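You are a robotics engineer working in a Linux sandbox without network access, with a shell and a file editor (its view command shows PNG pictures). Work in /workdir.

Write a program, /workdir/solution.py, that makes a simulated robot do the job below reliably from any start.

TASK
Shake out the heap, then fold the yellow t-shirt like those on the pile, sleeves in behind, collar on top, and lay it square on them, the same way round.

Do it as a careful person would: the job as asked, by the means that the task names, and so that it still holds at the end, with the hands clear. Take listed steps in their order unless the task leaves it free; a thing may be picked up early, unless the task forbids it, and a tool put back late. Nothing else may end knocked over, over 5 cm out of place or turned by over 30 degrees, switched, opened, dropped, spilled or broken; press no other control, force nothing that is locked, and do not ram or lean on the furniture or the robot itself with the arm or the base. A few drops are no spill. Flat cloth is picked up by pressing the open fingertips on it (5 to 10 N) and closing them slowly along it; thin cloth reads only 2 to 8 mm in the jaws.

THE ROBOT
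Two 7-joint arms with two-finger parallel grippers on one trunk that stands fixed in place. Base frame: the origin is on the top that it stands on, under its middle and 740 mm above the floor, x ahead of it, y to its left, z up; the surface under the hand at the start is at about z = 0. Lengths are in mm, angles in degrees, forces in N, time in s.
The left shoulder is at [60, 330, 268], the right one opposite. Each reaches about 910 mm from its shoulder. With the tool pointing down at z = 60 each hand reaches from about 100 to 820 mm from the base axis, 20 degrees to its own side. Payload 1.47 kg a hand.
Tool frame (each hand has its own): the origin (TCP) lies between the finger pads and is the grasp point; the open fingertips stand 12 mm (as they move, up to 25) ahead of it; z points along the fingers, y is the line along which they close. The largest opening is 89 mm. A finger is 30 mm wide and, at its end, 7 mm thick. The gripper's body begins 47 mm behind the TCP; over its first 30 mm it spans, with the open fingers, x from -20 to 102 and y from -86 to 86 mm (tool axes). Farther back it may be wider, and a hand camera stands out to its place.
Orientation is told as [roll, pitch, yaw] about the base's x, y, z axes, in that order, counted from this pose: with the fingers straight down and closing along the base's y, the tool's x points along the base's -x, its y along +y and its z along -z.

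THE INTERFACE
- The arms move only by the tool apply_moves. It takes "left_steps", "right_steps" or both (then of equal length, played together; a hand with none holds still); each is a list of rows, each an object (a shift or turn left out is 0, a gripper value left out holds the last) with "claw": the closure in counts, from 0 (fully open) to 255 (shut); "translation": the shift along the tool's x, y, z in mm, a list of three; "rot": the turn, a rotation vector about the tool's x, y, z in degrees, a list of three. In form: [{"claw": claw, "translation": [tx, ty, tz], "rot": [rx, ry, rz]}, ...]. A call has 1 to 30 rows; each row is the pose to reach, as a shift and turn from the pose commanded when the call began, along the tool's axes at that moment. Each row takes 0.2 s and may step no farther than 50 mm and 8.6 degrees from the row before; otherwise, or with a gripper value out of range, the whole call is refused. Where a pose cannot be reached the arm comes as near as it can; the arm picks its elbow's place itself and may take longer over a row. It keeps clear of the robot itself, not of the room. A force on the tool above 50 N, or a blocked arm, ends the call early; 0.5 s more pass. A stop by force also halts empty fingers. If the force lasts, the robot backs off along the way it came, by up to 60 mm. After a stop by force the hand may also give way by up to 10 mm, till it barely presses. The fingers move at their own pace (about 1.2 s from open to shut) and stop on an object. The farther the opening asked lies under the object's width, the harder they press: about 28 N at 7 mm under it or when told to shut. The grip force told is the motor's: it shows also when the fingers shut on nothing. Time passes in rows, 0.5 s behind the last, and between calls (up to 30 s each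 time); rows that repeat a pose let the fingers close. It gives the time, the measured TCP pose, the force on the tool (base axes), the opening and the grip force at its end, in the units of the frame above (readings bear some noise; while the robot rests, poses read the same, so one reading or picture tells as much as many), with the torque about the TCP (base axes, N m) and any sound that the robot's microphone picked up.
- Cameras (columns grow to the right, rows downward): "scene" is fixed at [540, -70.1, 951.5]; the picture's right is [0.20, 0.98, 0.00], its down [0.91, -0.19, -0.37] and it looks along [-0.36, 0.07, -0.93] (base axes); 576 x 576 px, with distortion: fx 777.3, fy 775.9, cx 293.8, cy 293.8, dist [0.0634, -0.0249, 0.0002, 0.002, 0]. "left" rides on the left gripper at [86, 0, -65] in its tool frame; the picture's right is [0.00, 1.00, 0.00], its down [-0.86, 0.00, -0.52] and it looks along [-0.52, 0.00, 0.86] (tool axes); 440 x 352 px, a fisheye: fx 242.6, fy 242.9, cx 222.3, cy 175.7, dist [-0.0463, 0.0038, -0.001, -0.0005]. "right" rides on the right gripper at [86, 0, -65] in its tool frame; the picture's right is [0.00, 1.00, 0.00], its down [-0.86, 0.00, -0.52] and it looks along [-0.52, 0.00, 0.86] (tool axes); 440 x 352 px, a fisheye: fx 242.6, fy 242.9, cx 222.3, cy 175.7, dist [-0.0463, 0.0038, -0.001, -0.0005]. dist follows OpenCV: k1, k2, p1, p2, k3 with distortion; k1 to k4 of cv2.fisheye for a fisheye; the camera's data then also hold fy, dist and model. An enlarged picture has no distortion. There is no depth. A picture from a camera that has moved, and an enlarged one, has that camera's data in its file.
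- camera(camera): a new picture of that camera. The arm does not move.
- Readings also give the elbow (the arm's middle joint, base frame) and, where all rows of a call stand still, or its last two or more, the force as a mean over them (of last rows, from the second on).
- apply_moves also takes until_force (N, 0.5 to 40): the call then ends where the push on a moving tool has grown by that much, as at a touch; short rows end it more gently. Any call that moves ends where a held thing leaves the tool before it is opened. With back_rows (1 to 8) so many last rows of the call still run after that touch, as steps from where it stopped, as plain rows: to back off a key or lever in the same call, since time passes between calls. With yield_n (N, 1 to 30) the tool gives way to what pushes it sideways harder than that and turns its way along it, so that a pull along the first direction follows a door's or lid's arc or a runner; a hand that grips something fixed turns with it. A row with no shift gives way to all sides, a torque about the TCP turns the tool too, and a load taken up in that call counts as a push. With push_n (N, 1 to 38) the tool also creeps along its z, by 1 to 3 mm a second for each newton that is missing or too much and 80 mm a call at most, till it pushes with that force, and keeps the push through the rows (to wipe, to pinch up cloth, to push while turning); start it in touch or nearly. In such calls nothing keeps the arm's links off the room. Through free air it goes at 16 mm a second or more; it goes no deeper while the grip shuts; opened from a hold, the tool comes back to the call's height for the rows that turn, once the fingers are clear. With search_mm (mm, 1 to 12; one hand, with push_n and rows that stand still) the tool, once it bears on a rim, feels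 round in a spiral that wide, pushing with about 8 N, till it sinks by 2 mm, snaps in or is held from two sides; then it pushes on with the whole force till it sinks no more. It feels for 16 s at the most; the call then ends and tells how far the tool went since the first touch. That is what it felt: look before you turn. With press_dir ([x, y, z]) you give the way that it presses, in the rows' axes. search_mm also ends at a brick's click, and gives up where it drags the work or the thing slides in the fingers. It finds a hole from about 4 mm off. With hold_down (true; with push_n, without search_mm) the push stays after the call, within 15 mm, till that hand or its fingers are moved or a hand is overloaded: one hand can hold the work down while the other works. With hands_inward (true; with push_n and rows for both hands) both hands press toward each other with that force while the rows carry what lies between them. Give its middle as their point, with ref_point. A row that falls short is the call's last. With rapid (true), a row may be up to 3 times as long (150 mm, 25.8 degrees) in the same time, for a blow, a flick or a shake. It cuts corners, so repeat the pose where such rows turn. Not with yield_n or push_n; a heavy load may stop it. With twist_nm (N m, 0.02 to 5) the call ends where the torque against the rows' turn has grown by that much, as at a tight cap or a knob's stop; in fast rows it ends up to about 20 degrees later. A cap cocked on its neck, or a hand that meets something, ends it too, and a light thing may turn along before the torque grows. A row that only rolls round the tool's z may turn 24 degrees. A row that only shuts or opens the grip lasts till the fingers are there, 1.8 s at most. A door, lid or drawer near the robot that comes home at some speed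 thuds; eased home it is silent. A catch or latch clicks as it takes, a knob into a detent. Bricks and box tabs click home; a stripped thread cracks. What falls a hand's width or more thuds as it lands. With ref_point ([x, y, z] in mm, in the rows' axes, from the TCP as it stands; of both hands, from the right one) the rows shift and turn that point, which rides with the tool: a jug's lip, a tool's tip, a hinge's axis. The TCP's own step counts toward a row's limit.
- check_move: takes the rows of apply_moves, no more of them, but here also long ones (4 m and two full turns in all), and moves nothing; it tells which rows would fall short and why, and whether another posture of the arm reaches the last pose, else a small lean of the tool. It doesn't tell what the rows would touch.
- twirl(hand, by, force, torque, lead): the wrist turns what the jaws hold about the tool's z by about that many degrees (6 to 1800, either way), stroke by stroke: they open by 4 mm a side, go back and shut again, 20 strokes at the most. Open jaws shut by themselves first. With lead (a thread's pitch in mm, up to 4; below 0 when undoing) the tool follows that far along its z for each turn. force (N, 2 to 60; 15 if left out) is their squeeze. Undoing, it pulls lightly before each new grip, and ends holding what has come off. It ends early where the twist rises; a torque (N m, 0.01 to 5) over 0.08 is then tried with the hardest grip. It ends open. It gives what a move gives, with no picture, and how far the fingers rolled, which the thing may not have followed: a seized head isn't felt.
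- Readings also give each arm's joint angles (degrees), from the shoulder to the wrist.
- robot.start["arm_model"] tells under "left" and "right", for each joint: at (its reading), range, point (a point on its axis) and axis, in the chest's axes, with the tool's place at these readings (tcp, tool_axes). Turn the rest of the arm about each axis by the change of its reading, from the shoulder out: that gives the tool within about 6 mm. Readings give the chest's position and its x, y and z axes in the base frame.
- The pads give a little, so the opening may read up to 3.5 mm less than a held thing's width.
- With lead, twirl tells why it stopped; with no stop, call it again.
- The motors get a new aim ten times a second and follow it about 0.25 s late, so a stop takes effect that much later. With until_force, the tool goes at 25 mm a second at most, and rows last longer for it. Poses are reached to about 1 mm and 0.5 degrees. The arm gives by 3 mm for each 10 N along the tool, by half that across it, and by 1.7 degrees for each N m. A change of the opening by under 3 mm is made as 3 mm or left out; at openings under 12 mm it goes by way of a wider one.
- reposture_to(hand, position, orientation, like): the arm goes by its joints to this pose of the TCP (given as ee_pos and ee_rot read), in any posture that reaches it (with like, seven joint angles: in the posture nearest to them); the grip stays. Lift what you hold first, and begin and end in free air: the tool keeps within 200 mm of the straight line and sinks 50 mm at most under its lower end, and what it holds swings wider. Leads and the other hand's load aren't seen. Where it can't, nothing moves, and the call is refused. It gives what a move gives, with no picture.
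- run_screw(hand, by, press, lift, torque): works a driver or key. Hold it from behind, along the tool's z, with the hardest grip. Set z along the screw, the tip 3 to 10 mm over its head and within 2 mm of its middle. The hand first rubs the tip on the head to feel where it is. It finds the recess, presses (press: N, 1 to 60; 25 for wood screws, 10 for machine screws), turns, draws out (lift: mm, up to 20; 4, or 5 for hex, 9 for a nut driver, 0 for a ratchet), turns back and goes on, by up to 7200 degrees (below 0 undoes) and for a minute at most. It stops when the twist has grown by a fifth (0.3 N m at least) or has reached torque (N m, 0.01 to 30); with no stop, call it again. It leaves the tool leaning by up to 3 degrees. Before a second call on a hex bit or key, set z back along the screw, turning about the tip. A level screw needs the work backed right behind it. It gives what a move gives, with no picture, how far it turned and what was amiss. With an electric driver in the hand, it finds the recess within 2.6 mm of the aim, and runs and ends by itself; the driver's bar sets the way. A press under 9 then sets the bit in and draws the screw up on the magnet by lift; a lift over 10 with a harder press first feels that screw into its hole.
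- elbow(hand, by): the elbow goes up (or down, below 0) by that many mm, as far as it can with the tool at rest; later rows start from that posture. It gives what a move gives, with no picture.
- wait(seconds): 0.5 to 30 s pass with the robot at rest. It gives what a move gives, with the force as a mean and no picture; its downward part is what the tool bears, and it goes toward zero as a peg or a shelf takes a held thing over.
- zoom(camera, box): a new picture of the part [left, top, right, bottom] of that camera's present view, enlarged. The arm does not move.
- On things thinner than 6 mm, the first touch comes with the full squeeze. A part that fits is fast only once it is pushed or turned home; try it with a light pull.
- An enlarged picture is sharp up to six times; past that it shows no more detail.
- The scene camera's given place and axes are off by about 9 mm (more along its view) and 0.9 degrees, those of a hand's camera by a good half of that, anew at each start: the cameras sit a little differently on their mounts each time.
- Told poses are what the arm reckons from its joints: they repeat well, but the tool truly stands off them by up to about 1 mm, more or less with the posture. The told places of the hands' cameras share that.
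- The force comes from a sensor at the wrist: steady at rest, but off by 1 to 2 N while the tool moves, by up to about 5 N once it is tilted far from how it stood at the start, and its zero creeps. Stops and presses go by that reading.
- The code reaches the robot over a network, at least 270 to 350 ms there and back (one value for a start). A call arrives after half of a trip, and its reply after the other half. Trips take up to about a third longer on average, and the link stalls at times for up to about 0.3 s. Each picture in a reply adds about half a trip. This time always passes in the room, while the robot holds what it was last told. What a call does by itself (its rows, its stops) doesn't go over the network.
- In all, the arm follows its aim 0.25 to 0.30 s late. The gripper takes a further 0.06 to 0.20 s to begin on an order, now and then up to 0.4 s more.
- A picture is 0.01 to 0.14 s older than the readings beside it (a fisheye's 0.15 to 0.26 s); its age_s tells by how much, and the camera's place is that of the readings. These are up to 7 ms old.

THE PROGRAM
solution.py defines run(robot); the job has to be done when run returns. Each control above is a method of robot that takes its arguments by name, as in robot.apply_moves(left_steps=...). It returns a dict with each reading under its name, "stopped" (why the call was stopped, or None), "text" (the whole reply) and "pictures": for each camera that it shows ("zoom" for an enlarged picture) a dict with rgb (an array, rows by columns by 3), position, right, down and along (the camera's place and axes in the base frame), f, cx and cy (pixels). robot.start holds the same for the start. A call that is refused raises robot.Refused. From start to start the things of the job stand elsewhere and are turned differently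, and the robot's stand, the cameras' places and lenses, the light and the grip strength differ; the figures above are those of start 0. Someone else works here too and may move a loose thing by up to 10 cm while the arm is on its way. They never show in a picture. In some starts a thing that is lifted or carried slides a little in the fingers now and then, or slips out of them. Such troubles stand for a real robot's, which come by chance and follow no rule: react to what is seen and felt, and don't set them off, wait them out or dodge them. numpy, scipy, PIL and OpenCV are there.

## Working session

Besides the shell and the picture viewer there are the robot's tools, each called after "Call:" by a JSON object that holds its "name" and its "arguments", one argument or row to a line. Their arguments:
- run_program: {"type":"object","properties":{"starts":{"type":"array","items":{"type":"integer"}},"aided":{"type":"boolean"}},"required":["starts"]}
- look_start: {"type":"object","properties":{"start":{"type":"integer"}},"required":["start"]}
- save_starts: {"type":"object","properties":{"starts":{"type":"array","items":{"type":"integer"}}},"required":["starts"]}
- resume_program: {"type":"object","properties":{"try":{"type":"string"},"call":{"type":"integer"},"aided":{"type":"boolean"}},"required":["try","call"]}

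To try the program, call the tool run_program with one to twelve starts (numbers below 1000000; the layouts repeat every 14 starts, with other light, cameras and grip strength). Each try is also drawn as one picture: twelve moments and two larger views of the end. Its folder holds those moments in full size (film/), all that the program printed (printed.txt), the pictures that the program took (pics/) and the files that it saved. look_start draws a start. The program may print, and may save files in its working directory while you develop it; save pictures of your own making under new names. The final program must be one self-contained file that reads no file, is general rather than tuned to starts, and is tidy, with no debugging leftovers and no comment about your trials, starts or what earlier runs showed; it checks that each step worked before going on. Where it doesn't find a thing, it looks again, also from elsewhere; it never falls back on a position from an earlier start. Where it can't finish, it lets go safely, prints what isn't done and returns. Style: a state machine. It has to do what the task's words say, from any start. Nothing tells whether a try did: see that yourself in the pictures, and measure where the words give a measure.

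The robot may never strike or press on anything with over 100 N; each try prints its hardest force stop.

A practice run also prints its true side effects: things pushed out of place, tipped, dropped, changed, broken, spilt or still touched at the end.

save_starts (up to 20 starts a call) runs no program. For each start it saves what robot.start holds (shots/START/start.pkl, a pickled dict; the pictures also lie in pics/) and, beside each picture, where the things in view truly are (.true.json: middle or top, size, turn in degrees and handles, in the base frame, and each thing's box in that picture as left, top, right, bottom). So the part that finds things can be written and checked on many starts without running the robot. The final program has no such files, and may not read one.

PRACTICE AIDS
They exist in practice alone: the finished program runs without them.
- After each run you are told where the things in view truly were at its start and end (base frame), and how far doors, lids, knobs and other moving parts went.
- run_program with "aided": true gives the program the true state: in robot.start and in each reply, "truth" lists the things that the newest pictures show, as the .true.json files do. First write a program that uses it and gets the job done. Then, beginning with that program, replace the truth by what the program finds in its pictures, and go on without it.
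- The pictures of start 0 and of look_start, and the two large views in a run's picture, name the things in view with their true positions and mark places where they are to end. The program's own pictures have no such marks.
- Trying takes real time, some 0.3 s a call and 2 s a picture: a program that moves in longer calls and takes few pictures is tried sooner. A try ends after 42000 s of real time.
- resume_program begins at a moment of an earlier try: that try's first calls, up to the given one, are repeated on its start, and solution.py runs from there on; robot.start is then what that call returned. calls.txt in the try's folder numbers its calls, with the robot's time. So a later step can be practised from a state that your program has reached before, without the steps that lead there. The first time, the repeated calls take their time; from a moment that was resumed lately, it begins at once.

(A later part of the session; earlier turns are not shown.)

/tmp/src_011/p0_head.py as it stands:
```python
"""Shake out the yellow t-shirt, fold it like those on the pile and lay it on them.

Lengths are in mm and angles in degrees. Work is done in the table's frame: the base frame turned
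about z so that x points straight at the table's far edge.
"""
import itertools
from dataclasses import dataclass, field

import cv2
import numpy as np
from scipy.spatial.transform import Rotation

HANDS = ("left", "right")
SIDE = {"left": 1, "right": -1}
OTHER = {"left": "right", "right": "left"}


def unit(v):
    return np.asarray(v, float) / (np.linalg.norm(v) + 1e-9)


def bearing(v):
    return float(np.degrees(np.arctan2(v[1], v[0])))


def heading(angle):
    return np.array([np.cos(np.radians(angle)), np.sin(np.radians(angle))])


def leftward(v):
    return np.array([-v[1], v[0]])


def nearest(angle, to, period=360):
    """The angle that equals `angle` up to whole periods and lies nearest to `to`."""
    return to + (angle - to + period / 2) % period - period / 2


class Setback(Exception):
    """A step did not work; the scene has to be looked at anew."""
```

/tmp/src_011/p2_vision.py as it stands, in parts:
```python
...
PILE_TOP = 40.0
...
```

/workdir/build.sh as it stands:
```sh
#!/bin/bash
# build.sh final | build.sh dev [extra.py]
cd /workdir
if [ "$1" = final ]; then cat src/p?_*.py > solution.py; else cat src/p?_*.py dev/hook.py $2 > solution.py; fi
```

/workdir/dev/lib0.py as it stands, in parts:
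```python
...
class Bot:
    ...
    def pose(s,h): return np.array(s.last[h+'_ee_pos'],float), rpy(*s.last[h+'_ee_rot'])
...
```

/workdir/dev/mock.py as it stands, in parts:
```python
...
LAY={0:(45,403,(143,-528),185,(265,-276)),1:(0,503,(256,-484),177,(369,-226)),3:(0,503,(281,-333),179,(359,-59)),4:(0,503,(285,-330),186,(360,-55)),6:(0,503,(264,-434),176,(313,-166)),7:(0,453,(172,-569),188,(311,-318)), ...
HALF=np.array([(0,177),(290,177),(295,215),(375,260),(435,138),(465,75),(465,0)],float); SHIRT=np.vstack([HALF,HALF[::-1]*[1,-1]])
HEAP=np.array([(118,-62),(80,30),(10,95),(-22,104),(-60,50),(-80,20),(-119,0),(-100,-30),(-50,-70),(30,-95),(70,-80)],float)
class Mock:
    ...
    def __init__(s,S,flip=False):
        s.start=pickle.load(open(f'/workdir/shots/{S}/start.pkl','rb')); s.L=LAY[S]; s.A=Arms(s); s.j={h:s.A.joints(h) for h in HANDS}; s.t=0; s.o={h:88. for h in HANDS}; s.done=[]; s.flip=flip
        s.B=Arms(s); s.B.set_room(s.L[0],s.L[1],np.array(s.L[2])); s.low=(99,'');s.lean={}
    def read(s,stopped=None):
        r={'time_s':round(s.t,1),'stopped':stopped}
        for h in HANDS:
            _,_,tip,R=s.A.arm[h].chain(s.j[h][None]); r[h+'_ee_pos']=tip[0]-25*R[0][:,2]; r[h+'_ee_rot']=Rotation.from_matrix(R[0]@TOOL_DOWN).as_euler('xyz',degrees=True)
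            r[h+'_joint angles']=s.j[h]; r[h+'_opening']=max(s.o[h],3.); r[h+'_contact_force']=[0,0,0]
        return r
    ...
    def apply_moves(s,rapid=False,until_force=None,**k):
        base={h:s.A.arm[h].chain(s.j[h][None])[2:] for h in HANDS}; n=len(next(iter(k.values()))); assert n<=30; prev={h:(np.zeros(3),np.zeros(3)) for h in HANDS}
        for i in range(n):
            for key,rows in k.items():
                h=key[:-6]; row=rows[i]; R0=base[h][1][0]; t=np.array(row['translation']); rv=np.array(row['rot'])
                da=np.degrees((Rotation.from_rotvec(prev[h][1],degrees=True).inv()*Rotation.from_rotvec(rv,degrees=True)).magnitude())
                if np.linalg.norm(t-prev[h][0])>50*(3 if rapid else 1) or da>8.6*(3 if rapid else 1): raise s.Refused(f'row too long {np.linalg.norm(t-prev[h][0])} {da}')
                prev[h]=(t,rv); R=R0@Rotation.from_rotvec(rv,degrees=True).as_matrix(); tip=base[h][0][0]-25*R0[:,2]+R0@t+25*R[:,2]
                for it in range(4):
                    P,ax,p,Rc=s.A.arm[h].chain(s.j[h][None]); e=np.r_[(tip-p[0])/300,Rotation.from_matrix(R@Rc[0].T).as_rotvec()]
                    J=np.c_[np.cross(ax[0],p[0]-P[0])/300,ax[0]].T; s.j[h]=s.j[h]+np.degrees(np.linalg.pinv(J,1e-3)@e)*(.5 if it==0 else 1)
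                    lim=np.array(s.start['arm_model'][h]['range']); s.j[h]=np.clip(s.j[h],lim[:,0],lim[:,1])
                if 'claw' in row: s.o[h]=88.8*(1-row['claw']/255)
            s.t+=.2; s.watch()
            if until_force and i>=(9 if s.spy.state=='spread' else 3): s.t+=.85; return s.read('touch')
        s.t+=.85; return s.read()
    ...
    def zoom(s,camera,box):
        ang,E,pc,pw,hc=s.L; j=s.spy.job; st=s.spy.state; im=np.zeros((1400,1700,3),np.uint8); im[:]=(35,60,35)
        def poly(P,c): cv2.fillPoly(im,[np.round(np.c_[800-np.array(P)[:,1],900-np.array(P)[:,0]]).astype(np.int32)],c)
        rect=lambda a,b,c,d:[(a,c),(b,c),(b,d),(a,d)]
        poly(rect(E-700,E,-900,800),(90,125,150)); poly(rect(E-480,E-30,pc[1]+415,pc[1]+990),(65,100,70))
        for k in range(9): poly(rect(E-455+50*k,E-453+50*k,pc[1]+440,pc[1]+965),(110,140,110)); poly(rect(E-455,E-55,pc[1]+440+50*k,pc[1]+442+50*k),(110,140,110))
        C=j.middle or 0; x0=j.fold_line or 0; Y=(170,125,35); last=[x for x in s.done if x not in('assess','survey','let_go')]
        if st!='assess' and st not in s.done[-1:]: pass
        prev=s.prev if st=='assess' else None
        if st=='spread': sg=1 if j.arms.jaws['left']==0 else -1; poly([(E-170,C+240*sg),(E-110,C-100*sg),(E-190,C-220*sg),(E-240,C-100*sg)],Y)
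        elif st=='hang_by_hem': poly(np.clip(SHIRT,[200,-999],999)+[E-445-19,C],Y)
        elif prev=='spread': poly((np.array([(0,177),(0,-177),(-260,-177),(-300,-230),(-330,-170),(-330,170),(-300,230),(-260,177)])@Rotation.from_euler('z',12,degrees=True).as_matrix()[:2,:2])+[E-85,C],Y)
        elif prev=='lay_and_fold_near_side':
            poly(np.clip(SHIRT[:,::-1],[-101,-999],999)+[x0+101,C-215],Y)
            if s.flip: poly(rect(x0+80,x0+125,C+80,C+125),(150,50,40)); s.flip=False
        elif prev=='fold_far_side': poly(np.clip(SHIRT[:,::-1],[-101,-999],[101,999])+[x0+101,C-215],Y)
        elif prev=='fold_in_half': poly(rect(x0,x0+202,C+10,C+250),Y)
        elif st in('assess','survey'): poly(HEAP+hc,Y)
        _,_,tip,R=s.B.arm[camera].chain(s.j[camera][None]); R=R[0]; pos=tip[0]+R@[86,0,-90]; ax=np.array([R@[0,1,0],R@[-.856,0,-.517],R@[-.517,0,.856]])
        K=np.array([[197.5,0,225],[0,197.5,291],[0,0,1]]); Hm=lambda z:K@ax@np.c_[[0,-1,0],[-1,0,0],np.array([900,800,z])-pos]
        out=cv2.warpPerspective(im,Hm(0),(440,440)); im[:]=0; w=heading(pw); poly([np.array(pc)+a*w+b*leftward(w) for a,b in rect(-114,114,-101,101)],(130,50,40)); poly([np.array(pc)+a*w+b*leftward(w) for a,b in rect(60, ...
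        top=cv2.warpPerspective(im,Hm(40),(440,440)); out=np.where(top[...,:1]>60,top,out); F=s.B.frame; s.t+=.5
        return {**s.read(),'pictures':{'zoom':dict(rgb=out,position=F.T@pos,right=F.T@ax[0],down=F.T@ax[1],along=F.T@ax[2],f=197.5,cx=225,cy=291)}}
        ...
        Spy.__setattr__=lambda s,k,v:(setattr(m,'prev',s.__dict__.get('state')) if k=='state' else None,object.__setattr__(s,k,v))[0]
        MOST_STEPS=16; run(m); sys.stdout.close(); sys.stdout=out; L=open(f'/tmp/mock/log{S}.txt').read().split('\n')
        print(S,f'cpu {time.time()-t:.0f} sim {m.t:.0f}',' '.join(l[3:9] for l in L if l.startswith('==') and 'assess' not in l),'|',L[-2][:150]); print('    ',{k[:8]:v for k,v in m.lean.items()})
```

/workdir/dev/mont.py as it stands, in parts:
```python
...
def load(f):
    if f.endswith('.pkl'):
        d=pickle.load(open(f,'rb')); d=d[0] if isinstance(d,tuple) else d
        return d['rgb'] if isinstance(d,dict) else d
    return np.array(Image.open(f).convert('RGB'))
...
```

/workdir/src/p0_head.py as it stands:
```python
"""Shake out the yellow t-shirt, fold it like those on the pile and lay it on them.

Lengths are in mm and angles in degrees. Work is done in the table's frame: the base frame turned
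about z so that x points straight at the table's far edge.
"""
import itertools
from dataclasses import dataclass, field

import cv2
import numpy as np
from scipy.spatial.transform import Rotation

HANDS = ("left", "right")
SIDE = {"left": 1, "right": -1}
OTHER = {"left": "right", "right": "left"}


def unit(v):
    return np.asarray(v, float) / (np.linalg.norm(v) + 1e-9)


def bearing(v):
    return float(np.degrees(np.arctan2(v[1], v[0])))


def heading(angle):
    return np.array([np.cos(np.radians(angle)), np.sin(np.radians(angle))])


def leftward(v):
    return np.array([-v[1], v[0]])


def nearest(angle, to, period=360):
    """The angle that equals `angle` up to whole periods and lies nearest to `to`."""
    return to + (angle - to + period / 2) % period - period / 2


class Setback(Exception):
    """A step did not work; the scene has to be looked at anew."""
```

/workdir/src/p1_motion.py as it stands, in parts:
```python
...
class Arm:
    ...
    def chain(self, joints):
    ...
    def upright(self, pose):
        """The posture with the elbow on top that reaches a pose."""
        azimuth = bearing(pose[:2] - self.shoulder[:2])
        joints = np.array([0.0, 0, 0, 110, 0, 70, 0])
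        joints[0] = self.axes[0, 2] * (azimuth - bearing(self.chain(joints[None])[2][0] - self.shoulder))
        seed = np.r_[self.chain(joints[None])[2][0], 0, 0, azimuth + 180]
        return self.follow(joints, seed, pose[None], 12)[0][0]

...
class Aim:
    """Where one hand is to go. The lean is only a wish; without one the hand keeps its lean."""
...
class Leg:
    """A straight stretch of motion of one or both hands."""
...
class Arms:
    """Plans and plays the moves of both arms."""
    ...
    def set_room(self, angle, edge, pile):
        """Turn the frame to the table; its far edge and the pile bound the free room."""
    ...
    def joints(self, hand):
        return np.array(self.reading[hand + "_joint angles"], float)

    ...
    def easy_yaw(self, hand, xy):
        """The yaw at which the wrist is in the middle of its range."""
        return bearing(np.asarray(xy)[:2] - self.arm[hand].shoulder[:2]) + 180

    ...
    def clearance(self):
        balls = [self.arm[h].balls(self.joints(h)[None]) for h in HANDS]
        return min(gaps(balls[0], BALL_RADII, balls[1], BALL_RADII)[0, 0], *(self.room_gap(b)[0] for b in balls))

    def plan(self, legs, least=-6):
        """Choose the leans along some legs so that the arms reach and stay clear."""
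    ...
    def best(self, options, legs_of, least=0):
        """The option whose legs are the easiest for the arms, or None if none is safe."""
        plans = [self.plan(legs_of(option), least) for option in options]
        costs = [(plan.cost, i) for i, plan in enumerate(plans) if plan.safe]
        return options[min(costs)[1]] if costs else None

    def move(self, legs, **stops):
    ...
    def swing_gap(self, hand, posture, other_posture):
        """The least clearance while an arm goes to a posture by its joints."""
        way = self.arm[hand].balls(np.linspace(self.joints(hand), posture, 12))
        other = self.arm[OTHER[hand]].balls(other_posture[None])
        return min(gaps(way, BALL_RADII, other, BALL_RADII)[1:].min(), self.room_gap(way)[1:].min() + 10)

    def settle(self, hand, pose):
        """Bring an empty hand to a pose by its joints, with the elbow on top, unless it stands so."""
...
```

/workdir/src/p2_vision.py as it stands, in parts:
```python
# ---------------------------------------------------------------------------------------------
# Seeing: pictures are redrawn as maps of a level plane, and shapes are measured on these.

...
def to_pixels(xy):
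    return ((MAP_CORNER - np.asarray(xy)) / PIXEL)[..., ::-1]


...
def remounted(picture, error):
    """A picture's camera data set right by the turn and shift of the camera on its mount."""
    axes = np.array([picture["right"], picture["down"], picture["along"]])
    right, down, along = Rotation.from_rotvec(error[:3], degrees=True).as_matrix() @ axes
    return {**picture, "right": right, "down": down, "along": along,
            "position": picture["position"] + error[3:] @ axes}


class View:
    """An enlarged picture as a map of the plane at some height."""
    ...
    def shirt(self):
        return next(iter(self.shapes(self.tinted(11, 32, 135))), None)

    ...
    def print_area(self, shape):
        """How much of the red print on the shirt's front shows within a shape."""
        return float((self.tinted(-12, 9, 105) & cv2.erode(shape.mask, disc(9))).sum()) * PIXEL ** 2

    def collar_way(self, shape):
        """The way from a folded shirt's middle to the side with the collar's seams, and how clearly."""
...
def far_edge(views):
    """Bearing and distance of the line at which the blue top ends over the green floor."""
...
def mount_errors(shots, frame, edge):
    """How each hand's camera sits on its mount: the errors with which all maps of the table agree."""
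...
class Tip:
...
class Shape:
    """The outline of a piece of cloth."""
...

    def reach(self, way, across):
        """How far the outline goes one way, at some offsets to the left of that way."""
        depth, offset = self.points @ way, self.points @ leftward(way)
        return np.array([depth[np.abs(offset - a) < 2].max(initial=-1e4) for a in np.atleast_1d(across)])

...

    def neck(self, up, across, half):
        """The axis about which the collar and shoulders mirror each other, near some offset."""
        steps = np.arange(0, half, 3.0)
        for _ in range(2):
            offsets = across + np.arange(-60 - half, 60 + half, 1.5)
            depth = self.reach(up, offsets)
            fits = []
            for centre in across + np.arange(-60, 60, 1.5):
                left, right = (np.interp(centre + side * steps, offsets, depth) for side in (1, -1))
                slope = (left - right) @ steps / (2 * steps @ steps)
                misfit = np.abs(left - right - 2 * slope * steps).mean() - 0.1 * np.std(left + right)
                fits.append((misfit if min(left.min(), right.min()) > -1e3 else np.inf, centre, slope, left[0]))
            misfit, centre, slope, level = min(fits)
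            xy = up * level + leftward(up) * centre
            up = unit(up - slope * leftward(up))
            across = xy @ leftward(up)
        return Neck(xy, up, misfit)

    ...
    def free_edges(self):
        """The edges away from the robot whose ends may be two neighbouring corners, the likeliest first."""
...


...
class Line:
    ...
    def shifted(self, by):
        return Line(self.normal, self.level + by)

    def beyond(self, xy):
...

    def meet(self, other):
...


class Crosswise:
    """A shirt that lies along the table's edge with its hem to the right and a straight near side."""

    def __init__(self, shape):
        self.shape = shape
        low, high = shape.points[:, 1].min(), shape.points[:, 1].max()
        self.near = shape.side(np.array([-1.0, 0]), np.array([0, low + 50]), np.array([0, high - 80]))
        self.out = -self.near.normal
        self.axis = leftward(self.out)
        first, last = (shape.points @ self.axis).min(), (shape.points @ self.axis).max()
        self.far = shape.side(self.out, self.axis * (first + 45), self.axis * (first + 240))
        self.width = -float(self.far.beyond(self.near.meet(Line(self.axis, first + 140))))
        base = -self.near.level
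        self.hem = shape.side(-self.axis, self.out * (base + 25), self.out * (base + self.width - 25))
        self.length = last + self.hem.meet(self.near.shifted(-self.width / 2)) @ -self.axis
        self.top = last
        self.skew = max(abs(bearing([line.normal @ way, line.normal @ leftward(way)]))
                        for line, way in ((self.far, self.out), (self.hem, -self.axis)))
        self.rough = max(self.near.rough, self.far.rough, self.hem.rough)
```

View /tmp/m0.png

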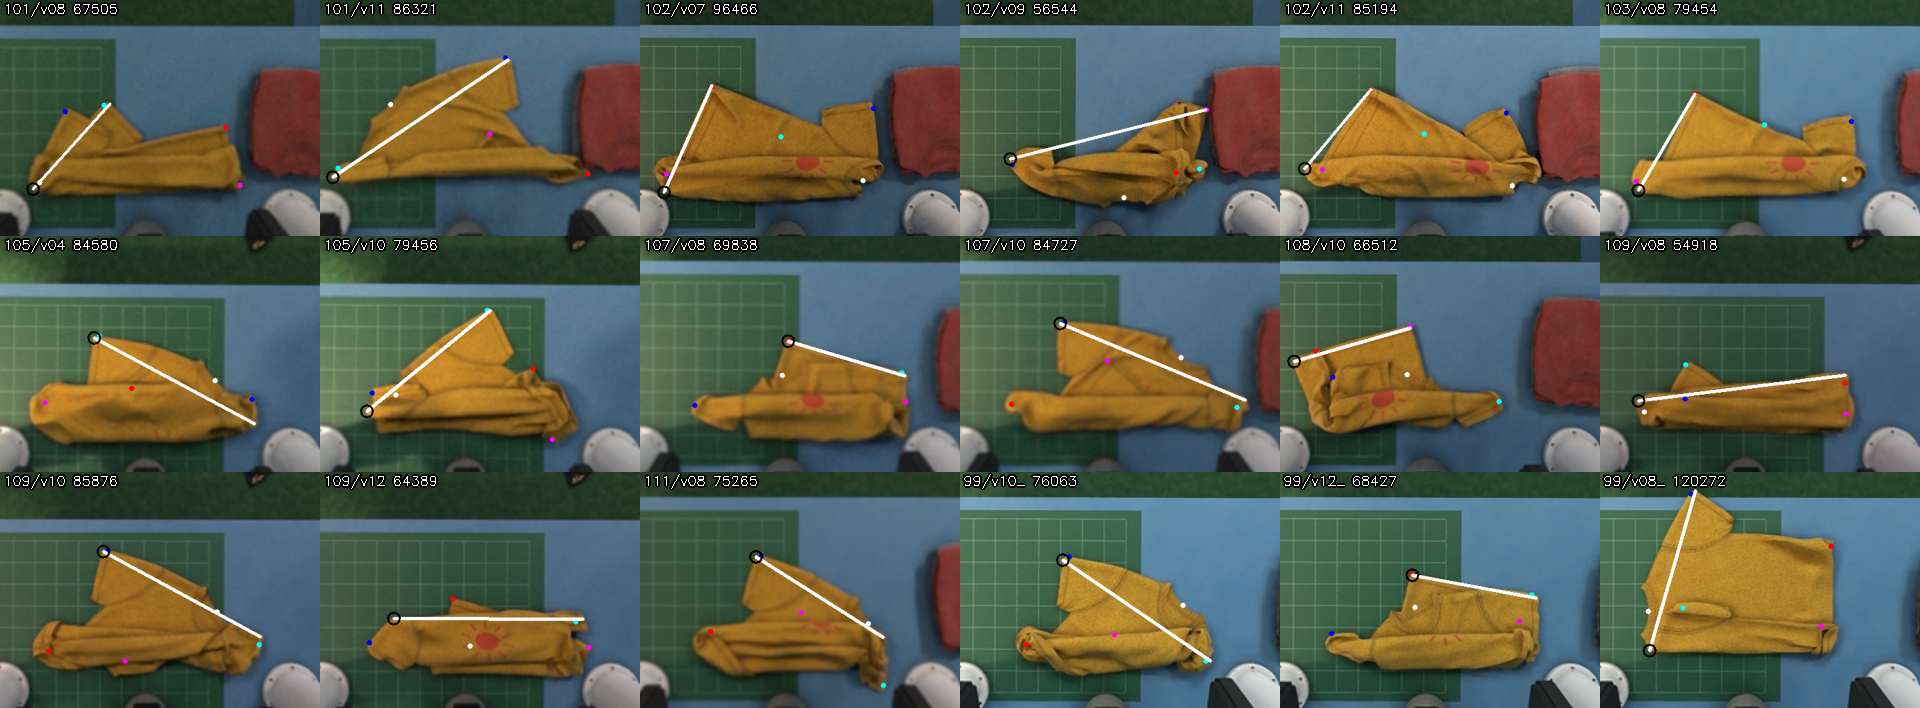

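```bash
cd /workdir && cat > src/p3_task.py <<'E'

# ---------------------------------------------------------------------------------------------
# The job: a state machine. Each state returns the next one.

VIEW_BOX = [60, 0, 380, 270]    # the part of a hand camera's picture that the fingers leave free
CLOTH_TOP = 4.0
HEM_PER_WIDTH = 1.75            # a shirt's width, in widths of a folded one
JAWS = 42.0                     # opening with which a pinch begins
BITE = 25.0                     # how far inside an edge the inner finger lands
SLEEVE_OUT = 15.0               # how far outside the side seam's line a sleeve is held
LOOP = 8.0                      # cloth that a fold's bend takes up
FLAP_LEAN = 30.0
FLAP_END = 22.0
HALF_END = 34.0
TRAIL_HEIGHTS = [0, 70, 150, 200, 280, 340]     # a hand that drags cloth at such a height ...
TRAIL_GAINS = [0, 18, 72, 107, 181, 240]        # ... draws it so much farther than on the table
HANG = 485.0                    # height of the hands when the shirt is shaken
SIDE_HANG = 440.0
AXIAL = True
CARRY_BITE = 28.0
CARRY_JAWS = 50.0
CARRY_PRESS = 1.0
SWING = (1.3, 50)
MOST_STEPS = 90

HEAPED, LAID, ONE_SIDE_FOLDED, SIDES_FOLDED, FOLDED = range(5)


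@dataclass
class Grip:
    """A pinch: the inner finger lands on the spot, the outer one sweeps in from the way outward."""
    spot: object
    out: object
    jaws: float = JAWS
    z: float = 0.3
    yaw: float = 0.0


def tip_grip(tip):
    return Grip(tip.xy - 36 * tip.way, tip.way, 50)


def trail_height(gain):
    return float(np.interp(gain, TRAIL_GAINS, TRAIL_HEIGHTS))


def turned_yaws(grips, across):
    """The hands' yaws once they have turned the line from the right grip to the left one to a way."""
    turn = nearest(bearing(across) - bearing(grips["left"].spot - grips["right"].spot), 0)
    return {hand: grip.yaw + turn for hand, grip in grips.items()}


def parting_legs(aims, away=(0, 0)):
    """Open the fingers where they are and draw them off the cloth."""
    def leg(out, up, **how):
        return Leg({h: Aim(a.xy + np.multiply(away, out), a.z + up, a.yaw, None) for h, a in aims.items()}, **how)

    return [leg(0, 3, jaws={h: 40 for h in aims}, rest=2), leg(26, 14, pace=15), leg(36, 95)]


class Job:
    def __init__(self, robot):
        self.robot = robot
        self.arms = Arms(robot)
        self.errors = {hand: np.zeros(6) for hand in HANDS}
        self.edge = self.middle = self.fold_line = None
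        self.pile = self.collar_way = self.width = self.length = None
        self.view = self.shirt = self.lay = None
        self.stage = HEAPED
        self.sleeve_lead = 0.0      # how much farther out the sleeve is held than the hem
        self.tried_tips = []
        self.setbacks = Counter()
        self.undone = "the table was not surveyed"

    def run(self):
        state = self.survey
        for _ in range(MOST_STEPS):
            try:
                state = state()
            except (Setback, self.robot.Refused) as setback:
                print(f"{state.__name__}: {setback}")
                self.setbacks[state.__name__] += 1
                if self.setbacks[state.__name__] % 3 == 0:
                    self.stage = HEAPED
                state = self.let_go if state != self.let_go else None
            if state is None:
                break
        print(f"Not done: {self.undone}." if self.undone else "The shirt lies folded on the pile.")

    # Looking

    def picture(self, hand):
        return self.robot.zoom(camera=hand, box=VIEW_BOX)["pictures"]["zoom"]

    def see(self, hand, height=CLOTH_TOP):
        return View(remounted(self.picture(hand), self.errors[hand]), self.arms.frame, height)

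    def lookout(self, shift=0, height=440):
        return Aim((max(self.edge - 210, 215), self.middle + shift), height, 180, (15, 0))

    def aside(self, hand, clear_of=None):
        """Where an idle hand waits, out of the view and away from a place."""
        away = 370 if clear_of is None else max(370, SIDE[hand] * (clear_of[1] - self.middle) + 330)
        return Aim((self.edge - 30, self.middle + SIDE[hand] * away), 330, 180)

    def travel(self, aims, jaws=None):
        """Move both hands through the air: together or one after the other, whichever is clearer."""
        ways = [[Leg(aims, jaws or {})]]
        if not self.arms.plan(ways[0]).worst > 12 and len(aims) == 2:
            for hand in HANDS:
                ways.append([Leg({hand: aims[hand]}, jaws or {}), Leg({OTHER[hand]: aims[OTHER[hand]]})])
                ways.append([Leg({hand: self.aside(hand)}, jaws or {})]
                            + [Leg({h: aims[h]}) for h in (OTHER[hand], hand)])
            ways = [self.arms.best(ways, lambda legs: legs, -6) or ways[0]]
        self.arms.move(ways[0])

    def stand_back(self):
        """Bring the left camera over the work and the right hand out of its view."""
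        aims = {"left": self.lookout(10), "right": self.aside("right")}
        self.travel(aims, {hand: 89 for hand in HANDS})
        for hand in HANDS:
            self.arms.settle(hand, self.arms.pose[hand])

    def look_at_pile(self, height=PILE_TOP):
        centre = self.pile.centre
        self.travel({"left": self.aside("left"),
                     "right": Aim(centre + [40, 0], 340, self.arms.easy_yaw("right", centre), (8, 0))},
                    {"right": 89})
        return self.see("right", height)

    def note_pile(self, view):
        pile = view.pile()
        if pile is not None:
            self.pile = self.arms.pile = pile
            self.collar_way = view.collar_way(pile)[0]
            self.length = np.ptp(pile.points @ self.collar_way)
            self.width = np.ptp(pile.points @ leftward(self.collar_way))
        return pile is not None

    @property
    def half_shirt(self):
        return HEM_PER_WIDTH * self.width / 2

    # Handling cloth

    def approach_legs(self, grips):
        return [Leg({h: Aim(g.spot + g.out * g.jaws / 2, g.z + z, g.yaw, level=True) for h, g in grips.items()},
                    {h: g.jaws for h, g in grips.items()}) for z in (110, 22)]

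    def choose_grips(self, pairings, legs_of):
        """Of some ways to share out grips, and the two yaws of each hand, the easiest for the arms."""
        options = []
        for grips in pairings:
            choices = [self.arms.yaws(h, g.spot, g.out) for h, g in grips.items()]
            for yaws in itertools.product(*choices):
                options.append({h: replace(g, yaw=yaw) for (h, g), yaw in zip(grips.items(), yaws)})
        return self.arms.best(options, lambda grips: self.approach_legs(grips) + legs_of(grips))

    def pinch(self, grips):
        """Press the open fingertips on the cloth, close them slowly and feel that they hold it."""
        if grips is None:
            raise Setback("the cloth is out of reach")
        legs = self.approach_legs(grips)
        for i, share in enumerate([1, 0.75, 0.5, 0.25, 0, 0, 0]):
            aims = {}
            for hand, grip in grips.items():
                opening = share * grip.jaws
                drawn_back = np.interp(opening, [0, 8, 19, 33, 47, 61], [0.6, 0, -0.3, 0.1, 1.3, 3.9])
                xy = grip.spot + grip.out * (opening / 2 + 0.6 * (i == 5))
                aims[hand] = Aim(xy, grip.z - drawn_back, grip.yaw, None)
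            legs.append(Leg(aims, {h: share * g.jaws for h, g in grips.items()}, pace=8, rest=int(i == 0)))
        self.arms.move(legs)
        self.check_hold(grips)

    def holds(self, hand):
        return self.arms.jaws[hand] == 0 and self.arms.opening(hand) > 0.9

    def check_hold(self, hands):
        for hand in hands:
            if not self.holds(hand):
                raise Setback(f"the {hand} hand holds no cloth")

    def release(self, hands, away=(0, 0)):
        poses = {h: self.arms.pose[h] for h in hands}
        self.arms.move(parting_legs({h: Aim(p[:2], p[2], p[5]) for h, p in poses.items()}, away))

    def yaws(self):
        return {hand: self.arms.pose[hand][5] for hand in HANDS}

    def pair(self, x, z, span, yaws, lean=(0, 0), rise=0, lead=0, **leg):
        """A leg that holds the hands abreast; the left one may be higher or nearer."""
        return Leg({h: Aim((x - lead * (h == "left"), self.middle + SIDE[h] * span / 2),
                           z + rise * (h == "left"), yaws[h], lean) for h in HANDS}, **leg)

    def lift_legs(self, grips, height, rise=0):
        """Raise two grips and bring them abreast, turning the cloth between them as needed."""
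        left, right = (grips[h].spot for h in HANDS)
        span, turn = min(np.linalg.norm(left - right), 340), nearest(90 - bearing(left - right), 0)
        centre = (left + right) / 4 + np.array([self.edge - 60, self.middle]) / 2
        across = heading(90 - turn / 2) * span / 2
        return [Leg({h: Aim(g.spot, g.z + 120, g.yaw) for h, g in grips.items()}),
                Leg({h: Aim(centre + SIDE[h] * across, 310, g.yaw + turn / 2) for h, g in grips.items()}),
                self.pair(self.edge - 60, height, span - 15, turned_yaws(grips, (0, 1)), rise=rise)]

    def stretch(self, height, most, rise=0):
        """Draw the hands apart till the cloth between them is taut; tells their distance."""
        self.check_hold(HANDS)
        leg = self.pair(self.edge - 60, height, most, self.yaws(), rise=rise, pace=8)
        if not self.arms.move([leg], until_force=3):
            raise Setback("the cloth did not come taut")
        return self.arms.pose["left"][1] - self.arms.pose["right"][1] - 10

    def shake(self, height, span, rise=0):
        swings = [(0, 0), (90, -40), (-40, 0), (90, -40), (-40, 0), (0, 0)]
        legs = [self.pair(self.edge - 60 + x, height + z, span, self.yaws(), rise=rise, pace=140) for x, z in swings]
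        legs[-1].rest = 2
        self.arms.move(legs, rapid=True)
        self.check_hold(HANDS)

    def drag_legs(self, height, span, yaws, flat_x, lead=0):
        """Hang the cloth over the table's edge and draw it smooth over that.

        It ends lying as if the right hand had drawn it along the table to some x, and the left
        one by a lead farther; the hands themselves rise instead of coming near the robot.
        """
        x = max(flat_x + 50, 180)
        z, left_z = trail_height(x - flat_x), trail_height(x - flat_x + lead)
        return [self.pair(self.edge + 45, height - 60, span, yaws, rise=lead),
                self.pair(self.edge + 45, 170, span, yaws, rise=lead),
                self.pair(self.edge - 90, 80, span, yaws, lead=lead),
                self.pair(x, z, span, yaws, rise=left_z - z, pace=36)]

    def lay_legs(self, span, yaws):
        """Lay the hanging shirt down so that its lower end lies flat on the table."""
        span = min(span, 440)
        return self.drag_legs(HANG, span, yaws, self.edge - 400) + [self.pair(190, 65, span, yaws)]

    def hem_lay_legs(self, span, yaws):
        return self.drag_legs(HANG, span, yaws, self.edge - 462) + [self.pair(190, 140, span, yaws)]

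    def side_lay_legs(self, span, yaws, lead):
        """Lay down the shirt that hangs by its side, and fold that side back over it."""
        flap = self.half_shirt - BITE - self.width / 2 - 2
        end = self.fold_line + flap - LOOP
        legs = self.drag_legs(SIDE_HANG, span, yaws, self.fold_line - flap, lead) + [
            self.pair(self.fold_line + 14, flap + 8, span - 6, yaws, (-FLAP_LEAN / 2, 0), rise=lead, pace=28),
            self.pair(end, FLAP_END, span - 14, yaws, (-FLAP_LEAN, 0), lead=-lead, pace=20)]
        return legs + parting_legs(legs[-1].aims, (1, 0))

    def fold_legs(self, grips, line, height):
        """Carry the grips over a line and let them go on its other side."""
        legs = []
        for angle in (40, 90, 135, 180):
            aims = {}
            for hand, grip in grips.items():
                radius = line.beyond(grip.spot)
                xy = grip.spot + line.normal * (radius * (np.cos(np.radians(angle)) - 1) + LOOP * angle / 180)
                z = 0.75 * radius * np.sin(np.radians(angle)) + height * angle / 180
                aims[hand] = Aim(xy, z, grip.yaw, line.normal * FLAP_LEAN * max(angle / 90 - 1, 0))
            legs.append(Leg(aims, pace=28))
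        return legs + parting_legs(legs[-1].aims, -line.normal)

    def sleeve_grip(self, shape, seam, up):
        """The grip on a sleeve's upper edge, a little outside the line of the side seam."""
        turn = np.sign(leftward(up) @ seam.normal)
        top = (shape.points @ up).max()
        for outside in np.arange(SLEEVE_OUT, -26, -10):
            line = seam.shifted(outside)
            across = line.meet(Line(up, top - 70)) @ leftward(up)
            reach = shape.reach(up, [across, across + 12 * turn])
            spot = line.meet(Line(up, reach[0] - BITE - 2))
            if reach.min() > top - 105 and spot[0] < self.edge - 4:
                return Grip(spot, up if AXIAL else seam.normal)
        raise Setback("no sleeve is seen")

    def far_side_grips(self):
        lay = self.lay
        return {"left": self.sleeve_grip(self.shirt, lay.far, lay.axis),
                "right": Grip(lay.far.shifted(-BITE).meet(lay.hem.shifted(-19)), lay.out)}

    # States

    def survey(self):
        """Find the table's far edge and the pile, and set the hands' cameras right."""
        arms = self.arms
        poses = {"left": np.array([320, 0, 420, 15, 0, 180.0]), "right": np.array([500, -380, 340, 0, 0, 180.0])}
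        postures = {h: arms.arm[h].upright(poses[h]) for h in HANDS}
        first = max(HANDS, key=lambda h: min(arms.swing_gap(h, postures[h], arms.joints(OTHER[h])),
                                             arms.swing_gap(OTHER[h], postures[OTHER[h]], postures[h])))
        for hand in (first, OTHER[first]):
            arms.settle(hand, poses[hand])
        for shift in ((0, 0), (60, -90), (60, 110)):
            arms.move([Leg({h: Aim(p[:2] + shift, p[2], p[5], p[3:5]) for h, p in poses.items()})])
            shots = [(hand, self.picture(hand)) for hand in HANDS]
            table = far_edge([View(picture, arms.frame, 0) for _, picture in shots])
            if table is not None:
                arms.set_room(*table, None)
                if any(self.note_pile(View(picture, arms.frame, PILE_TOP)) for _, picture in shots[::-1]):
                    break
                arms.set_room(0.0, None, None)
        else:
            self.undone = "the table's edge or the pile was not found"
            return None
        angle, self.edge = table
        self.lay_out(angle)

        x, y = self.edge - 150, self.middle
        for hand, aim in (("left", Aim((x, y + 90), 330, 250, (0, 15))),
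                          ("left", Aim((x, y + 40), 260, 110, (0, -12))),
                          ("right", Aim((x, y - 30), 380, 250, (5, 14))),
                          ("right", Aim((x, y - 30), 300, 160, (12, -4)))):
            self.travel({hand: aim, OTHER[hand]: self.aside(OTHER[hand])})
            shots.append((hand, self.picture(hand)))
        self.errors = mount_errors(shots, arms.frame, self.edge)
        angle, self.edge = far_edge([View(remounted(picture, self.errors[hand]), np.eye(3), 0)
                                     for hand, picture in shots]) or table
        self.lay_out(angle)
        self.note_pile(self.look_at_pile())
        self.lay_out(angle)
        self.undone = "the shirt is not shaken out and folded"
        return self.assess

    def lay_out(self, angle):
        """Choose the free part of the table on which the shirt is spread and folded."""
        self.arms.set_room(angle, self.edge, self.pile)
        self.middle = max(self.pile.points[:, 1].max() + 255,
                          min(0, self.arms.arm["left"].shoulder[1] - 350))
        self.fold_line = float(np.clip(0.58 * self.edge - 132, 95, 165))

    def assess(self):
        """Look at the shirt and take the next step that its shape allows."""
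        self.stand_back()
        self.view = self.see("left")
        self.shirt = self.view.shirt()
        if self.shirt is None:
            self.undone = "the yellow shirt was not found"
            return None
        if self.stage == FOLDED and self.shirt.size.max() < self.length + 50 and self.shirt.fill > 0.8:
            return self.carry
        if self.stage >= ONE_SIDE_FOLDED and np.ptp(self.shirt.points[:, 1]) > 1.75 * self.length:
            lay = self.lay = Crosswise(self.shirt, self.width)
            straight = lay.rough < 20 and lay.skew < 11
            if straight and self.stage >= SIDES_FOLDED and abs(lay.width - self.width - 5) < 22:
                return self.fold_in_half
            if straight and lay.width > self.width + 35:
                face_down = self.view.print_area(self.shirt) < 150
                centred = abs(2 * lay.collar - self.width) < 46
                return self.fold_far_side if face_down and centred else self.turn_over
        if self.stage != HEAPED and self.shirt.free_edges():
            return self.take_edge
        return self.spread

    def let_go(self):
        """Put down what the hands still hold, on the table, and open them."""
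        arms = self.arms
        holding = [hand for hand in HANDS if self.holds(hand)]
        empty = [hand for hand in HANDS if hand not in holding and arms.pose[hand][2] < 130]
        if empty:
            self.release(empty)
        if any(arms.pose[h][2] > 170 for h in holding):
            self.stage = HEAPED
            if len(holding) == 1:
                self.travel({OTHER[holding[0]]: self.aside(OTHER[holding[0]])})
            spots = {h: self.middle + SIDE[h] * 110 * (len(holding) - 1) for h in holding}
            arms.move([Leg({h: Aim((x, spots[h]), z, arms.pose[h][5]) for h in holding})
                       for x, z in ((self.edge - 40, HANG), (self.edge - 130, HANG), (self.edge - 260, 80))])
        if holding:
            self.release(holding)
        return self.assess

    def spread(self):
        """Draw the heap out by one tip, and take the other end too."""
        arms, x = self.arms, self.edge - 170

        def trail_legs(grips):
            (hand, grip), = grips.items()
            over = (grip.spot + self.shirt.centre) / 2
            stops = [(grip.spot, 130), (over, 270), ((x, self.middle - SIDE[hand] * 60), 520),
                     ((x, self.middle - SIDE[hand] * 80), 400), ((x, self.middle + SIDE[hand] * 230), 120)]
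            return [Leg({hand: Aim(xy, z, grip.yaw)}) for xy, z in stops]

        tips = [t for t in self.shirt.tips() if t.xy[0] < self.edge + 5]
        tips.sort(key=lambda t: sum(np.linalg.norm(t.xy - old) < 30 for old in self.tried_tips))
        for tip, hand in itertools.product(tips, HANDS):
            other = OTHER[hand]
            self.travel({other: self.aside(other, tip.xy)})
            first = self.choose_grips([{hand: tip_grip(tip)}], trail_legs)
            if first:
                self.tried_tips.append(tip.xy)
                break
        else:
            raise Setback("no tip of the shirt is within reach")
        self.pinch(first)
        self.stage = HEAPED
        arms.move(trail_legs(first))
        self.check_hold(first)

        self.travel({other: self.lookout(-SIDE[hand] * 130, 400)}, {other: 89})
        trail = self.see(other).shirt()
        if trail is None:
            raise Setback("the shirt's loose end is not in view")

        def lift_legs(grips):
            yaws = {hand: first[hand].yaw, other: grips[other].yaw}
            return [Leg({other: Aim(grips[other].spot, 120, yaws[other])}), self.pair(self.edge - 60, HANG, 280, yaws)]

        second = self.choose_grips(
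            [{other: tip_grip(trail.end((0, -SIDE[hand])))}],
            lambda grips: lift_legs(grips) + self.lay_legs(440, {hand: first[hand].yaw, other: grips[other].yaw}))
        self.pinch(second)
        arms.move(lift_legs(second))
        return self.shake_out

    def take_edge(self):
        """Lift the shirt by the corners of its hem or, while that is hidden, of another edge."""
        hem = self.shirt.hem(2 * self.half_shirt)
        for edge in ([hem] if hem else []) + self.shirt.free_edges()[:3]:
            if edge is hem:
                along = leftward(hem.out)
                ends = [Grip(tip.xy - BITE * way - 19 * hem.out, way)
                        for tip, way in ((hem.left, along), (hem.right, -along))]
            else:
                ends = [tip_grip(edge.left), tip_grip(edge.right)]

            def legs_of(grips):
                yaws, legs = turned_yaws(grips, (0, 1)), self.lift_legs(grips, HANG)
                if edge is not hem:
                    return legs + self.lay_legs(440, yaws)
                turned = Aim((230, self.middle - 200), 200, yaws["right"] + 90)
                return legs + self.hem_lay_legs(hem.span - 2 * BITE, yaws) + [Leg({"right": turned})]

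            ends.sort(key=lambda grip: -grip.spot[1])
            pairings = [ends, ends[::-1]] if abs(edge.out[1]) > 0.85 else [ends]
            grips = self.choose_grips([dict(zip(HANDS, pairing)) for pairing in pairings], legs_of)
            if grips:
                self.pinch(grips)
                self.arms.move(self.lift_legs(grips, HANG))
                return self.shake_out
        return self.spread

    def shake_out(self):
        """Stretch the hanging shirt, shake it and lay it down."""
        span = self.stretch(HANG, 620)
        self.shake(HANG, span)
        by_hem = abs(span - 2 * (self.half_shirt - BITE)) < 24
        self.arms.move((self.hem_lay_legs if by_hem else self.lay_legs)(span, self.yaws()))
        self.stage = LAID
        self.release(["left"] if by_hem else HANDS)
        return self.take_sleeve if by_hem else self.assess

    def take_sleeve(self):
        """While the right hand holds the hem's corner, the left one takes the sleeve on that side."""
        corner = self.arms.pose["right"].copy()

        def turn_legs(grips):
            yaws = {"left": grips["left"].yaw, "right": corner[5]}
            half = {"left": ((self.edge - 10, self.middle + 50), 330),
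                    "right": ((self.edge - 240, self.middle - 160), 310)}
            return [Leg({"left": Aim(grips["left"].spot, 130, yaws["left"])}),
                    Leg({h: Aim(*half[h], yaws[h] + 45) for h in HANDS}),
                    self.pair(self.edge - 60, SIDE_HANG, 330, {h: yaws[h] + 90 for h in HANDS}, rise=self.sleeve_lead)]

        for _ in range(3):
            self.check_hold(["right"])
            self.travel({"left": self.lookout(40)}, {"left": 89})
            top = self.see("left").shirt()
            neck = top and top.neck(np.array([1.0, 0]), self.middle - 15, 125)
            if neck is None or neck.misfit > 0:
                raise Setback("the collar is not seen")
            seam = Line(-leftward(neck.up), self.half_shirt - neck.xy @ leftward(neck.up))
            sleeve = self.sleeve_grip(top, seam, neck.up)
            self.sleeve_lead = BITE + seam.beyond(sleeve.spot)
            grips = self.choose_grips([{"left": sleeve}], lambda grips: turn_legs(grips) + self.side_lay_legs(
                370, {"left": grips["left"].yaw + 90, "right": corner[5] + 90}, self.sleeve_lead))
            try:
                self.pinch(grips)
            except Setback:
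                self.release(["left"])
                continue
            self.arms.move(turn_legs(grips))
            return self.lay_and_fold_near_side
        raise Setback("the sleeve cannot be pinched")

    def turn_over(self):
        """Take the shirt by its far side, to lay it down again with the other face up."""
        ends = self.far_side_grips()
        lead = self.sleeve_lead = BITE + self.lay.far.beyond(ends["left"].spot)

        def yaws_of(grips):
            return {h: g.yaw - bearing(self.lay.out) for h, g in grips.items()}

        def lift_legs(grips):
            return [Leg({h: Aim(g.spot, 120, g.yaw) for h, g in grips.items()}),
                    self.pair(self.edge - 60, SIDE_HANG, 330, yaws_of(grips), rise=lead)]

        grips = self.choose_grips([ends], lambda g: lift_legs(g) + self.side_lay_legs(370, yaws_of(g), lead))
        self.pinch(grips)
        self.arms.move(lift_legs(grips))
        return self.lay_and_fold_near_side

    def lay_and_fold_near_side(self):
        """Draw the shirt that hangs by its side onto the table, and fold that side back over it."""
        span = self.stretch(SIDE_HANG, 460, self.sleeve_lead)
        self.shake(SIDE_HANG, span, self.sleeve_lead)
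        self.arms.move(self.side_lay_legs(span, self.yaws(), self.sleeve_lead))
        self.stage = ONE_SIDE_FOLDED
        return self.assess

    def fold_far_side(self):
        """Fold the far side and its sleeve onto the back, so that the collar lies in the middle."""
        lay = self.lay
        line = Line(lay.out, np.clip(2 * lay.collar, self.width - 4, self.width + 14) - lay.near.level)
        grips = self.choose_grips([self.far_side_grips()], lambda grips: self.fold_legs(grips, line, FLAP_END))
        self.pinch(grips)
        self.arms.move(self.fold_legs(grips, line, FLAP_END))
        self.stage = SIDES_FOLDED
        return self.assess

    def fold_in_half(self):
        """Fold the hem up onto the shoulders."""
        lay = self.lay
        line = Line(-lay.axis, lay.length / 2 + 10 - lay.top)
        near, far = (Grip(lay.hem.shifted(-BITE).meet(side.shifted(-26)), -lay.axis, z=1)
                     for side in (lay.near, lay.far))
        grips = self.choose_grips([{"left": far, "right": near}, {"left": near, "right": far}],
                                  lambda grips: self.fold_legs(grips, line, HALF_END))
        self.pinch(grips)
        self.arms.move(self.fold_legs(grips, line, HALF_END))
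        self.stage = FOLDED
        return self.assess

    def carry(self):
        """Lift the folded shirt by the ends of its fold and drape it on the pile, collar first."""
        packet = self.shirt
        way = heading(nearest(packet.angle, 90, 90))
        fold, sides, length = packet.fold(way)
        ends = {h: Grip(fold.shifted(-CARRY_BITE).meet(side.shifted(-26)), fold.normal, CARRY_JAWS, CARRY_PRESS)
                for h, side in zip(HANDS, sides)}
        self.undone = "the folded shirt is not on the pile"
        self.note_pile(self.look_at_pile())
        self.travel({"right": self.aside("right")})
        for short in range(20, 160, 15):
            grips = self.choose_grips([ends], lambda grips: sum(self.carry_legs(grips, length, short), []))
            if grips:
                break
        self.pinch(grips)
        bring, drape = self.carry_legs(grips, length, short)
        self.arms.move(bring)
        self.check_hold(HANDS)
        self.arms.move(drape, rapid=True)
        return self.inspect

    def carry_legs(self, grips, length, short):
        """The legs that bring the hanging packet over the pile, and those that drape it there.

        The hands stop some way short of the pile's collar edge; a swing sends the collar on to it.
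        """
        left, right = (grips[h].spot for h in HANDS)
        forward, span = -self.collar_way, np.linalg.norm(left - right)
        turn = nearest(bearing(leftward(forward)) - bearing(left - right), 0)
        hang = length - CARRY_BITE
        high, swing = PILE_TOP + hang + 38, min(SWING[0] * short + SWING[1], 180)
        start = self.pile.centre + forward * (short - length / 2)

        def abreast(centre, z, share=1.0, lean=0, **leg):
            across = heading(bearing(left - right) + share * turn) * span / 2
            return Leg({h: Aim(centre + SIDE[h] * across, z, g.yaw + share * turn, -forward * lean)
                        for h, g in grips.items()}, **leg)

        origin, wait = (left + right) / 2, start + forward * swing
        via = np.array([max(origin[0], wait[0]) + 30, origin[1]])
        bring = [abreast(origin, grips["left"].z + 90, 0, pace=25), abreast(via, high, 0, pace=30)]
        bring += [abreast(via + share * 0.6 * (wait - via) * [0, 1], high, share, pace=30) for share in (1 / 3, 2 / 3, 1)]
        bring += [abreast(wait, high, pace=25, rest=6)]
        drape = [abreast(start + forward * out, z, pace=148) for out, z in (
            (swing / 2, high), (0, high), (0, high - 30), (12, high - 170), (30, PILE_TOP + 65))]
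        drape += [abreast(start + forward * (hang - short - 12), PILE_TOP + 55, lean=15, pace=22),
                  abreast(start + forward * (hang - short), PILE_TOP + 16, lean=FLAP_LEAN, pace=15)]
        return bring, drape + parting_legs(drape[-1].aims, forward)

    def inspect(self):
        self.look_at_pile(PILE_TOP + 15)
        self.undone = None
        return None


def run(robot):
    Job(robot).run()
E
python3 - <<'E'
p='/workdir/src/p0_head.py'; s=open(p).read()
s=s.replace("from dataclasses import dataclass, field","from collections import Counter\nfrom dataclasses import dataclass, field, replace"); open(p,'w').write(s)
p='/workdir/src/p2_vision.py'; s=open(p).read()
def rep(a,b):
    global s
    assert s.count(a)==1,a
    s=s.replace(a,b)
rep('''    def reach(self, way, across):''','''    def end(self, way):
        """The tip that lies farthest one way."""
        index = np.argmax(self.points @ way)
        xy = self.points[index]
        near = self.points[np.linalg.norm(self.points - xy, axis=1) < 50]
        return Tip(index, xy, unit(xy - near.mean(0)), 0.0)

    def reach(self, way, across):''')
rep('''    def neck(self, up''','''    def fold(self, way):
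        """Of a packet whose collar lies one way: the fold, the sides left and right of that way, its length."""
        depth, left = self.points @ way, leftward(way)
        fold = self.side(-way, self.centre - 70 * left, self.centre + 70 * left)
        sides = [self.side(out, way * (depth.min() + 20), way * (depth.min() + 140)) for out in (left, -left)]
        return fold, sides, -float(fold.beyond(self.points).min())

    def neck(self, up''')
rep("def __init__(self, shape):\n        self.shape = shape\n","def __init__(self, shape, folded_width):\n")
rep("self.axis * (first + 45), self.axis * (first + 240))","self.axis * (first + 45), self.axis * (first + 220))")
rep("        self.top = last\n","""        self.top = last
        neck = shape.neck(self.axis, self.near.level - folded_width / 2, 75)
        self.collar = -float(self.near.beyond(neck.xy)) if neck.misfit < 0 else np.inf    # from the near side
""")
open(p,'w').write(s)
E
cat > dev/hook.py <<'E'

# ---- dev hook ----
import os as _os,sys as _sys,pickle as _pk,time as _time,traceback as _tb
np.set_printoptions(precision=1,suppress=True,linewidth=220)
class Spy:
    def __init__(s,r): s._r=r; s.start=r.start; s.Refused=r.Refused; s.n=0; s.t0=_time.time(); s.k=0; s.job=None; s.state=''; s.truth=None
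    def _log(s,name,o):
        s.n+=1
        if o.get('truth'): s.truth=o['truth']
        if 'left_ee_pos' in o and name not in('zoom','camera'):
            f=lambda h:f"{h[0]} {np.round(o[h+'_ee_pos']).astype(int).tolist()} F{np.round(o[h+'_contact_force']).astype(int).tolist()} o{o[h+'_opening']}"
            print(f"   #{s.n} t={o['time_s']} [{_time.time()-s.t0:.0f}] {name[:5]} {f('left')} {f('right')}",(o['stopped'] or '')[:110],'SHORT '+o['text'][:300] if 'short' in o.get('text','') else '')
        return o
    def __getattr__(s,name):
        return lambda **k: s._log(name,getattr(s._r,name)(**k))
    def apply_moves(s,**k):
        o=s._log('apply_moves',s._r.apply_moves(**k))
        if s.state in SNAP and getattr(s._r,'mock',0) is not True and any(s.job.arms.jaws[h]<36 for h in HANDS):
            q=s._log('camera',s._r.camera(camera='scene')); cv2.imwrite(f'snap{s.n:03d}_{s.state[:10]}.jpg',q['pictures']['scene']['rgb'][...,::-1])
        return o
    def zoom(s,**k):
        o=s._log('zoom',s._r.zoom(**k)); j=s.job
        if j.edge is not None and j.errors['left'].any():
            s.k+=1; h=k['camera']; name=f"v{s.k:02d}_{s.state}"
            T={x['name']:x for x in s.truth or []}
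            _pk.dump(dict(pic=remounted(o['pictures']['zoom'],j.errors[h]),frame=j.arms.frame,edge=j.edge,truth=T,call=s.n,pose=dict(j.arms.pose),mem=mem(j),state=s.state),open(name+'.pkl','wb'))
            y=T.get('yellow t-shirt'); print(f'   #{s.n} pic',name,y and (np.int_(y['own_corners']).tolist(),y['neck'],y['lies_open'],y['top_z']))
        return o
def mem(j):
    return dict(errors=j.errors,edge=j.edge,middle=j.middle,fold_line=j.fold_line,angle=-bearing(j.arms.frame[:2,0]),pile=j.pile.pixels,collar_way=j.collar_way,width=j.width,length=j.length,stage=j.stage,start={k:j.robot.start[k] for k in('arm_model','chest position')})
def _wrap(name):
    f=getattr(Job,name)
    def g(self):
        self.robot.state=name; print('==',name)
        if name in STOP_AT: self.undone='dev stop'; return None
        r=f(self)
        if name=='survey' and r: print('   edge',round(self.edge),'mid',round(self.middle),'pile',self.pile.centre,round(self.width),round(self.length),self.collar_way,self.errors)
        if name=='assess' and self.shirt is not None:
            s=self.shirt; print('   shape',self.stage,int(s.area),s.centre,s.size,'fill %.2f'%s.fill,'print',int(self.view.print_area(s)),[round(float(t.cover),2) for t in s.tips()][:4])
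            if self.stage in(2,3):
              try: l=Crosswise(s,self.width); print('   cross w %.0f len %.0f skew %.1f rough %.0f/%.0f/%.0f near %.0f ang %.1f collar %.0f'%(l.width,l.length,l.skew,l.near.rough,l.far.rough,l.hem.rough,-l.near.level,bearing(l.out),l.collar))
              except Exception as e: print(e)
        if self.arms.reading['time_s']>TIME_LIMIT and name=='assess' and self.stage<STAGE_FREE: self.undone='dev time limit'; return None
        return r
    g.__name__=name; setattr(Job,name,g)
STOP_AT=(); TIME_LIMIT=330; STAGE_FREE=3; VARIANTS={}; SPLIT=(); SNAP=(); RESUME=None
for _n in [n for n in('survey','assess','let_go','spread','take_edge','shake_out','take_sleeve','turn_over','lay_and_fold_near_side','fold_far_side','fold_in_half','carry','inspect','nudge','relay','search','push_pile','return_pile','tuck') if hasattr(Job,n)]: _wrap(_n)
_move=Arms.move; _plan=Arms.plan; _stretch=Job.stretch; _cl=Job.carry_legs
def _pl(self,*a): self.last=_plan(self,*a); return self.last
def _st(self,*a):
    r=_stretch(self,*a); print('   span %.0f'%r); return r
def _c(self,g,l,short): self._short=short; return _cl(self,g,l,short)
def _mv(self,legs,**k):
    globals()['MOST_ROWS']=8 if self.robot.state in SPLIT and not k and any(self.jaws[h]==0 for h in HANDS) else 30
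    if k.get('rapid') and self.robot.state=='carry': print('   short',self.robot.job._short)
    try: return _move(self,legs,**k)
    except Setback as e:
        p=self.last; print('   !! move',e,'worst %.0f leg %d/%d'%(p.worst,len(p.stations),len(legs)),p.poses,self.pose,[self.joints(h) for h in HANDS]); raise
    finally:
        p=self.last
        if p.safe and 'until_force' not in k:
            e=[np.linalg.norm(self.arm[h].chain(p.joints[h][None])[0][0,3]-self.arm[h].chain(self.joints(h)[None])[0][0,3]) for h in HANDS]
            print('      plan worst %.0f now %.0f elbow err %.0f %.0f'%(p.worst,self.clearance(),*e),'lean',self.pose['left'][3:].round(),self.pose['right'][3:].round())
Arms.move=_mv; Arms.plan=_pl; Job.stretch=_st; Job.carry_legs=_c
def run(robot):
    real=getattr(robot,'mock',0) is not True
    if real:
        _sys.stdout=open('log.txt','w',buffering=1)
        S=int(_os.getcwd().split('start')[-1].split('_')[0])
        globals().update(VARIANTS.get(S,{})); print('start',S,VARIANTS.get(S))
    spy=Spy(robot)
    if RESUME:
        d=_pk.load(open(RESUME,'rb')); m=d['mem']; spy.start={**m['start'],**robot.start}; j=spy.job=Job(spy)
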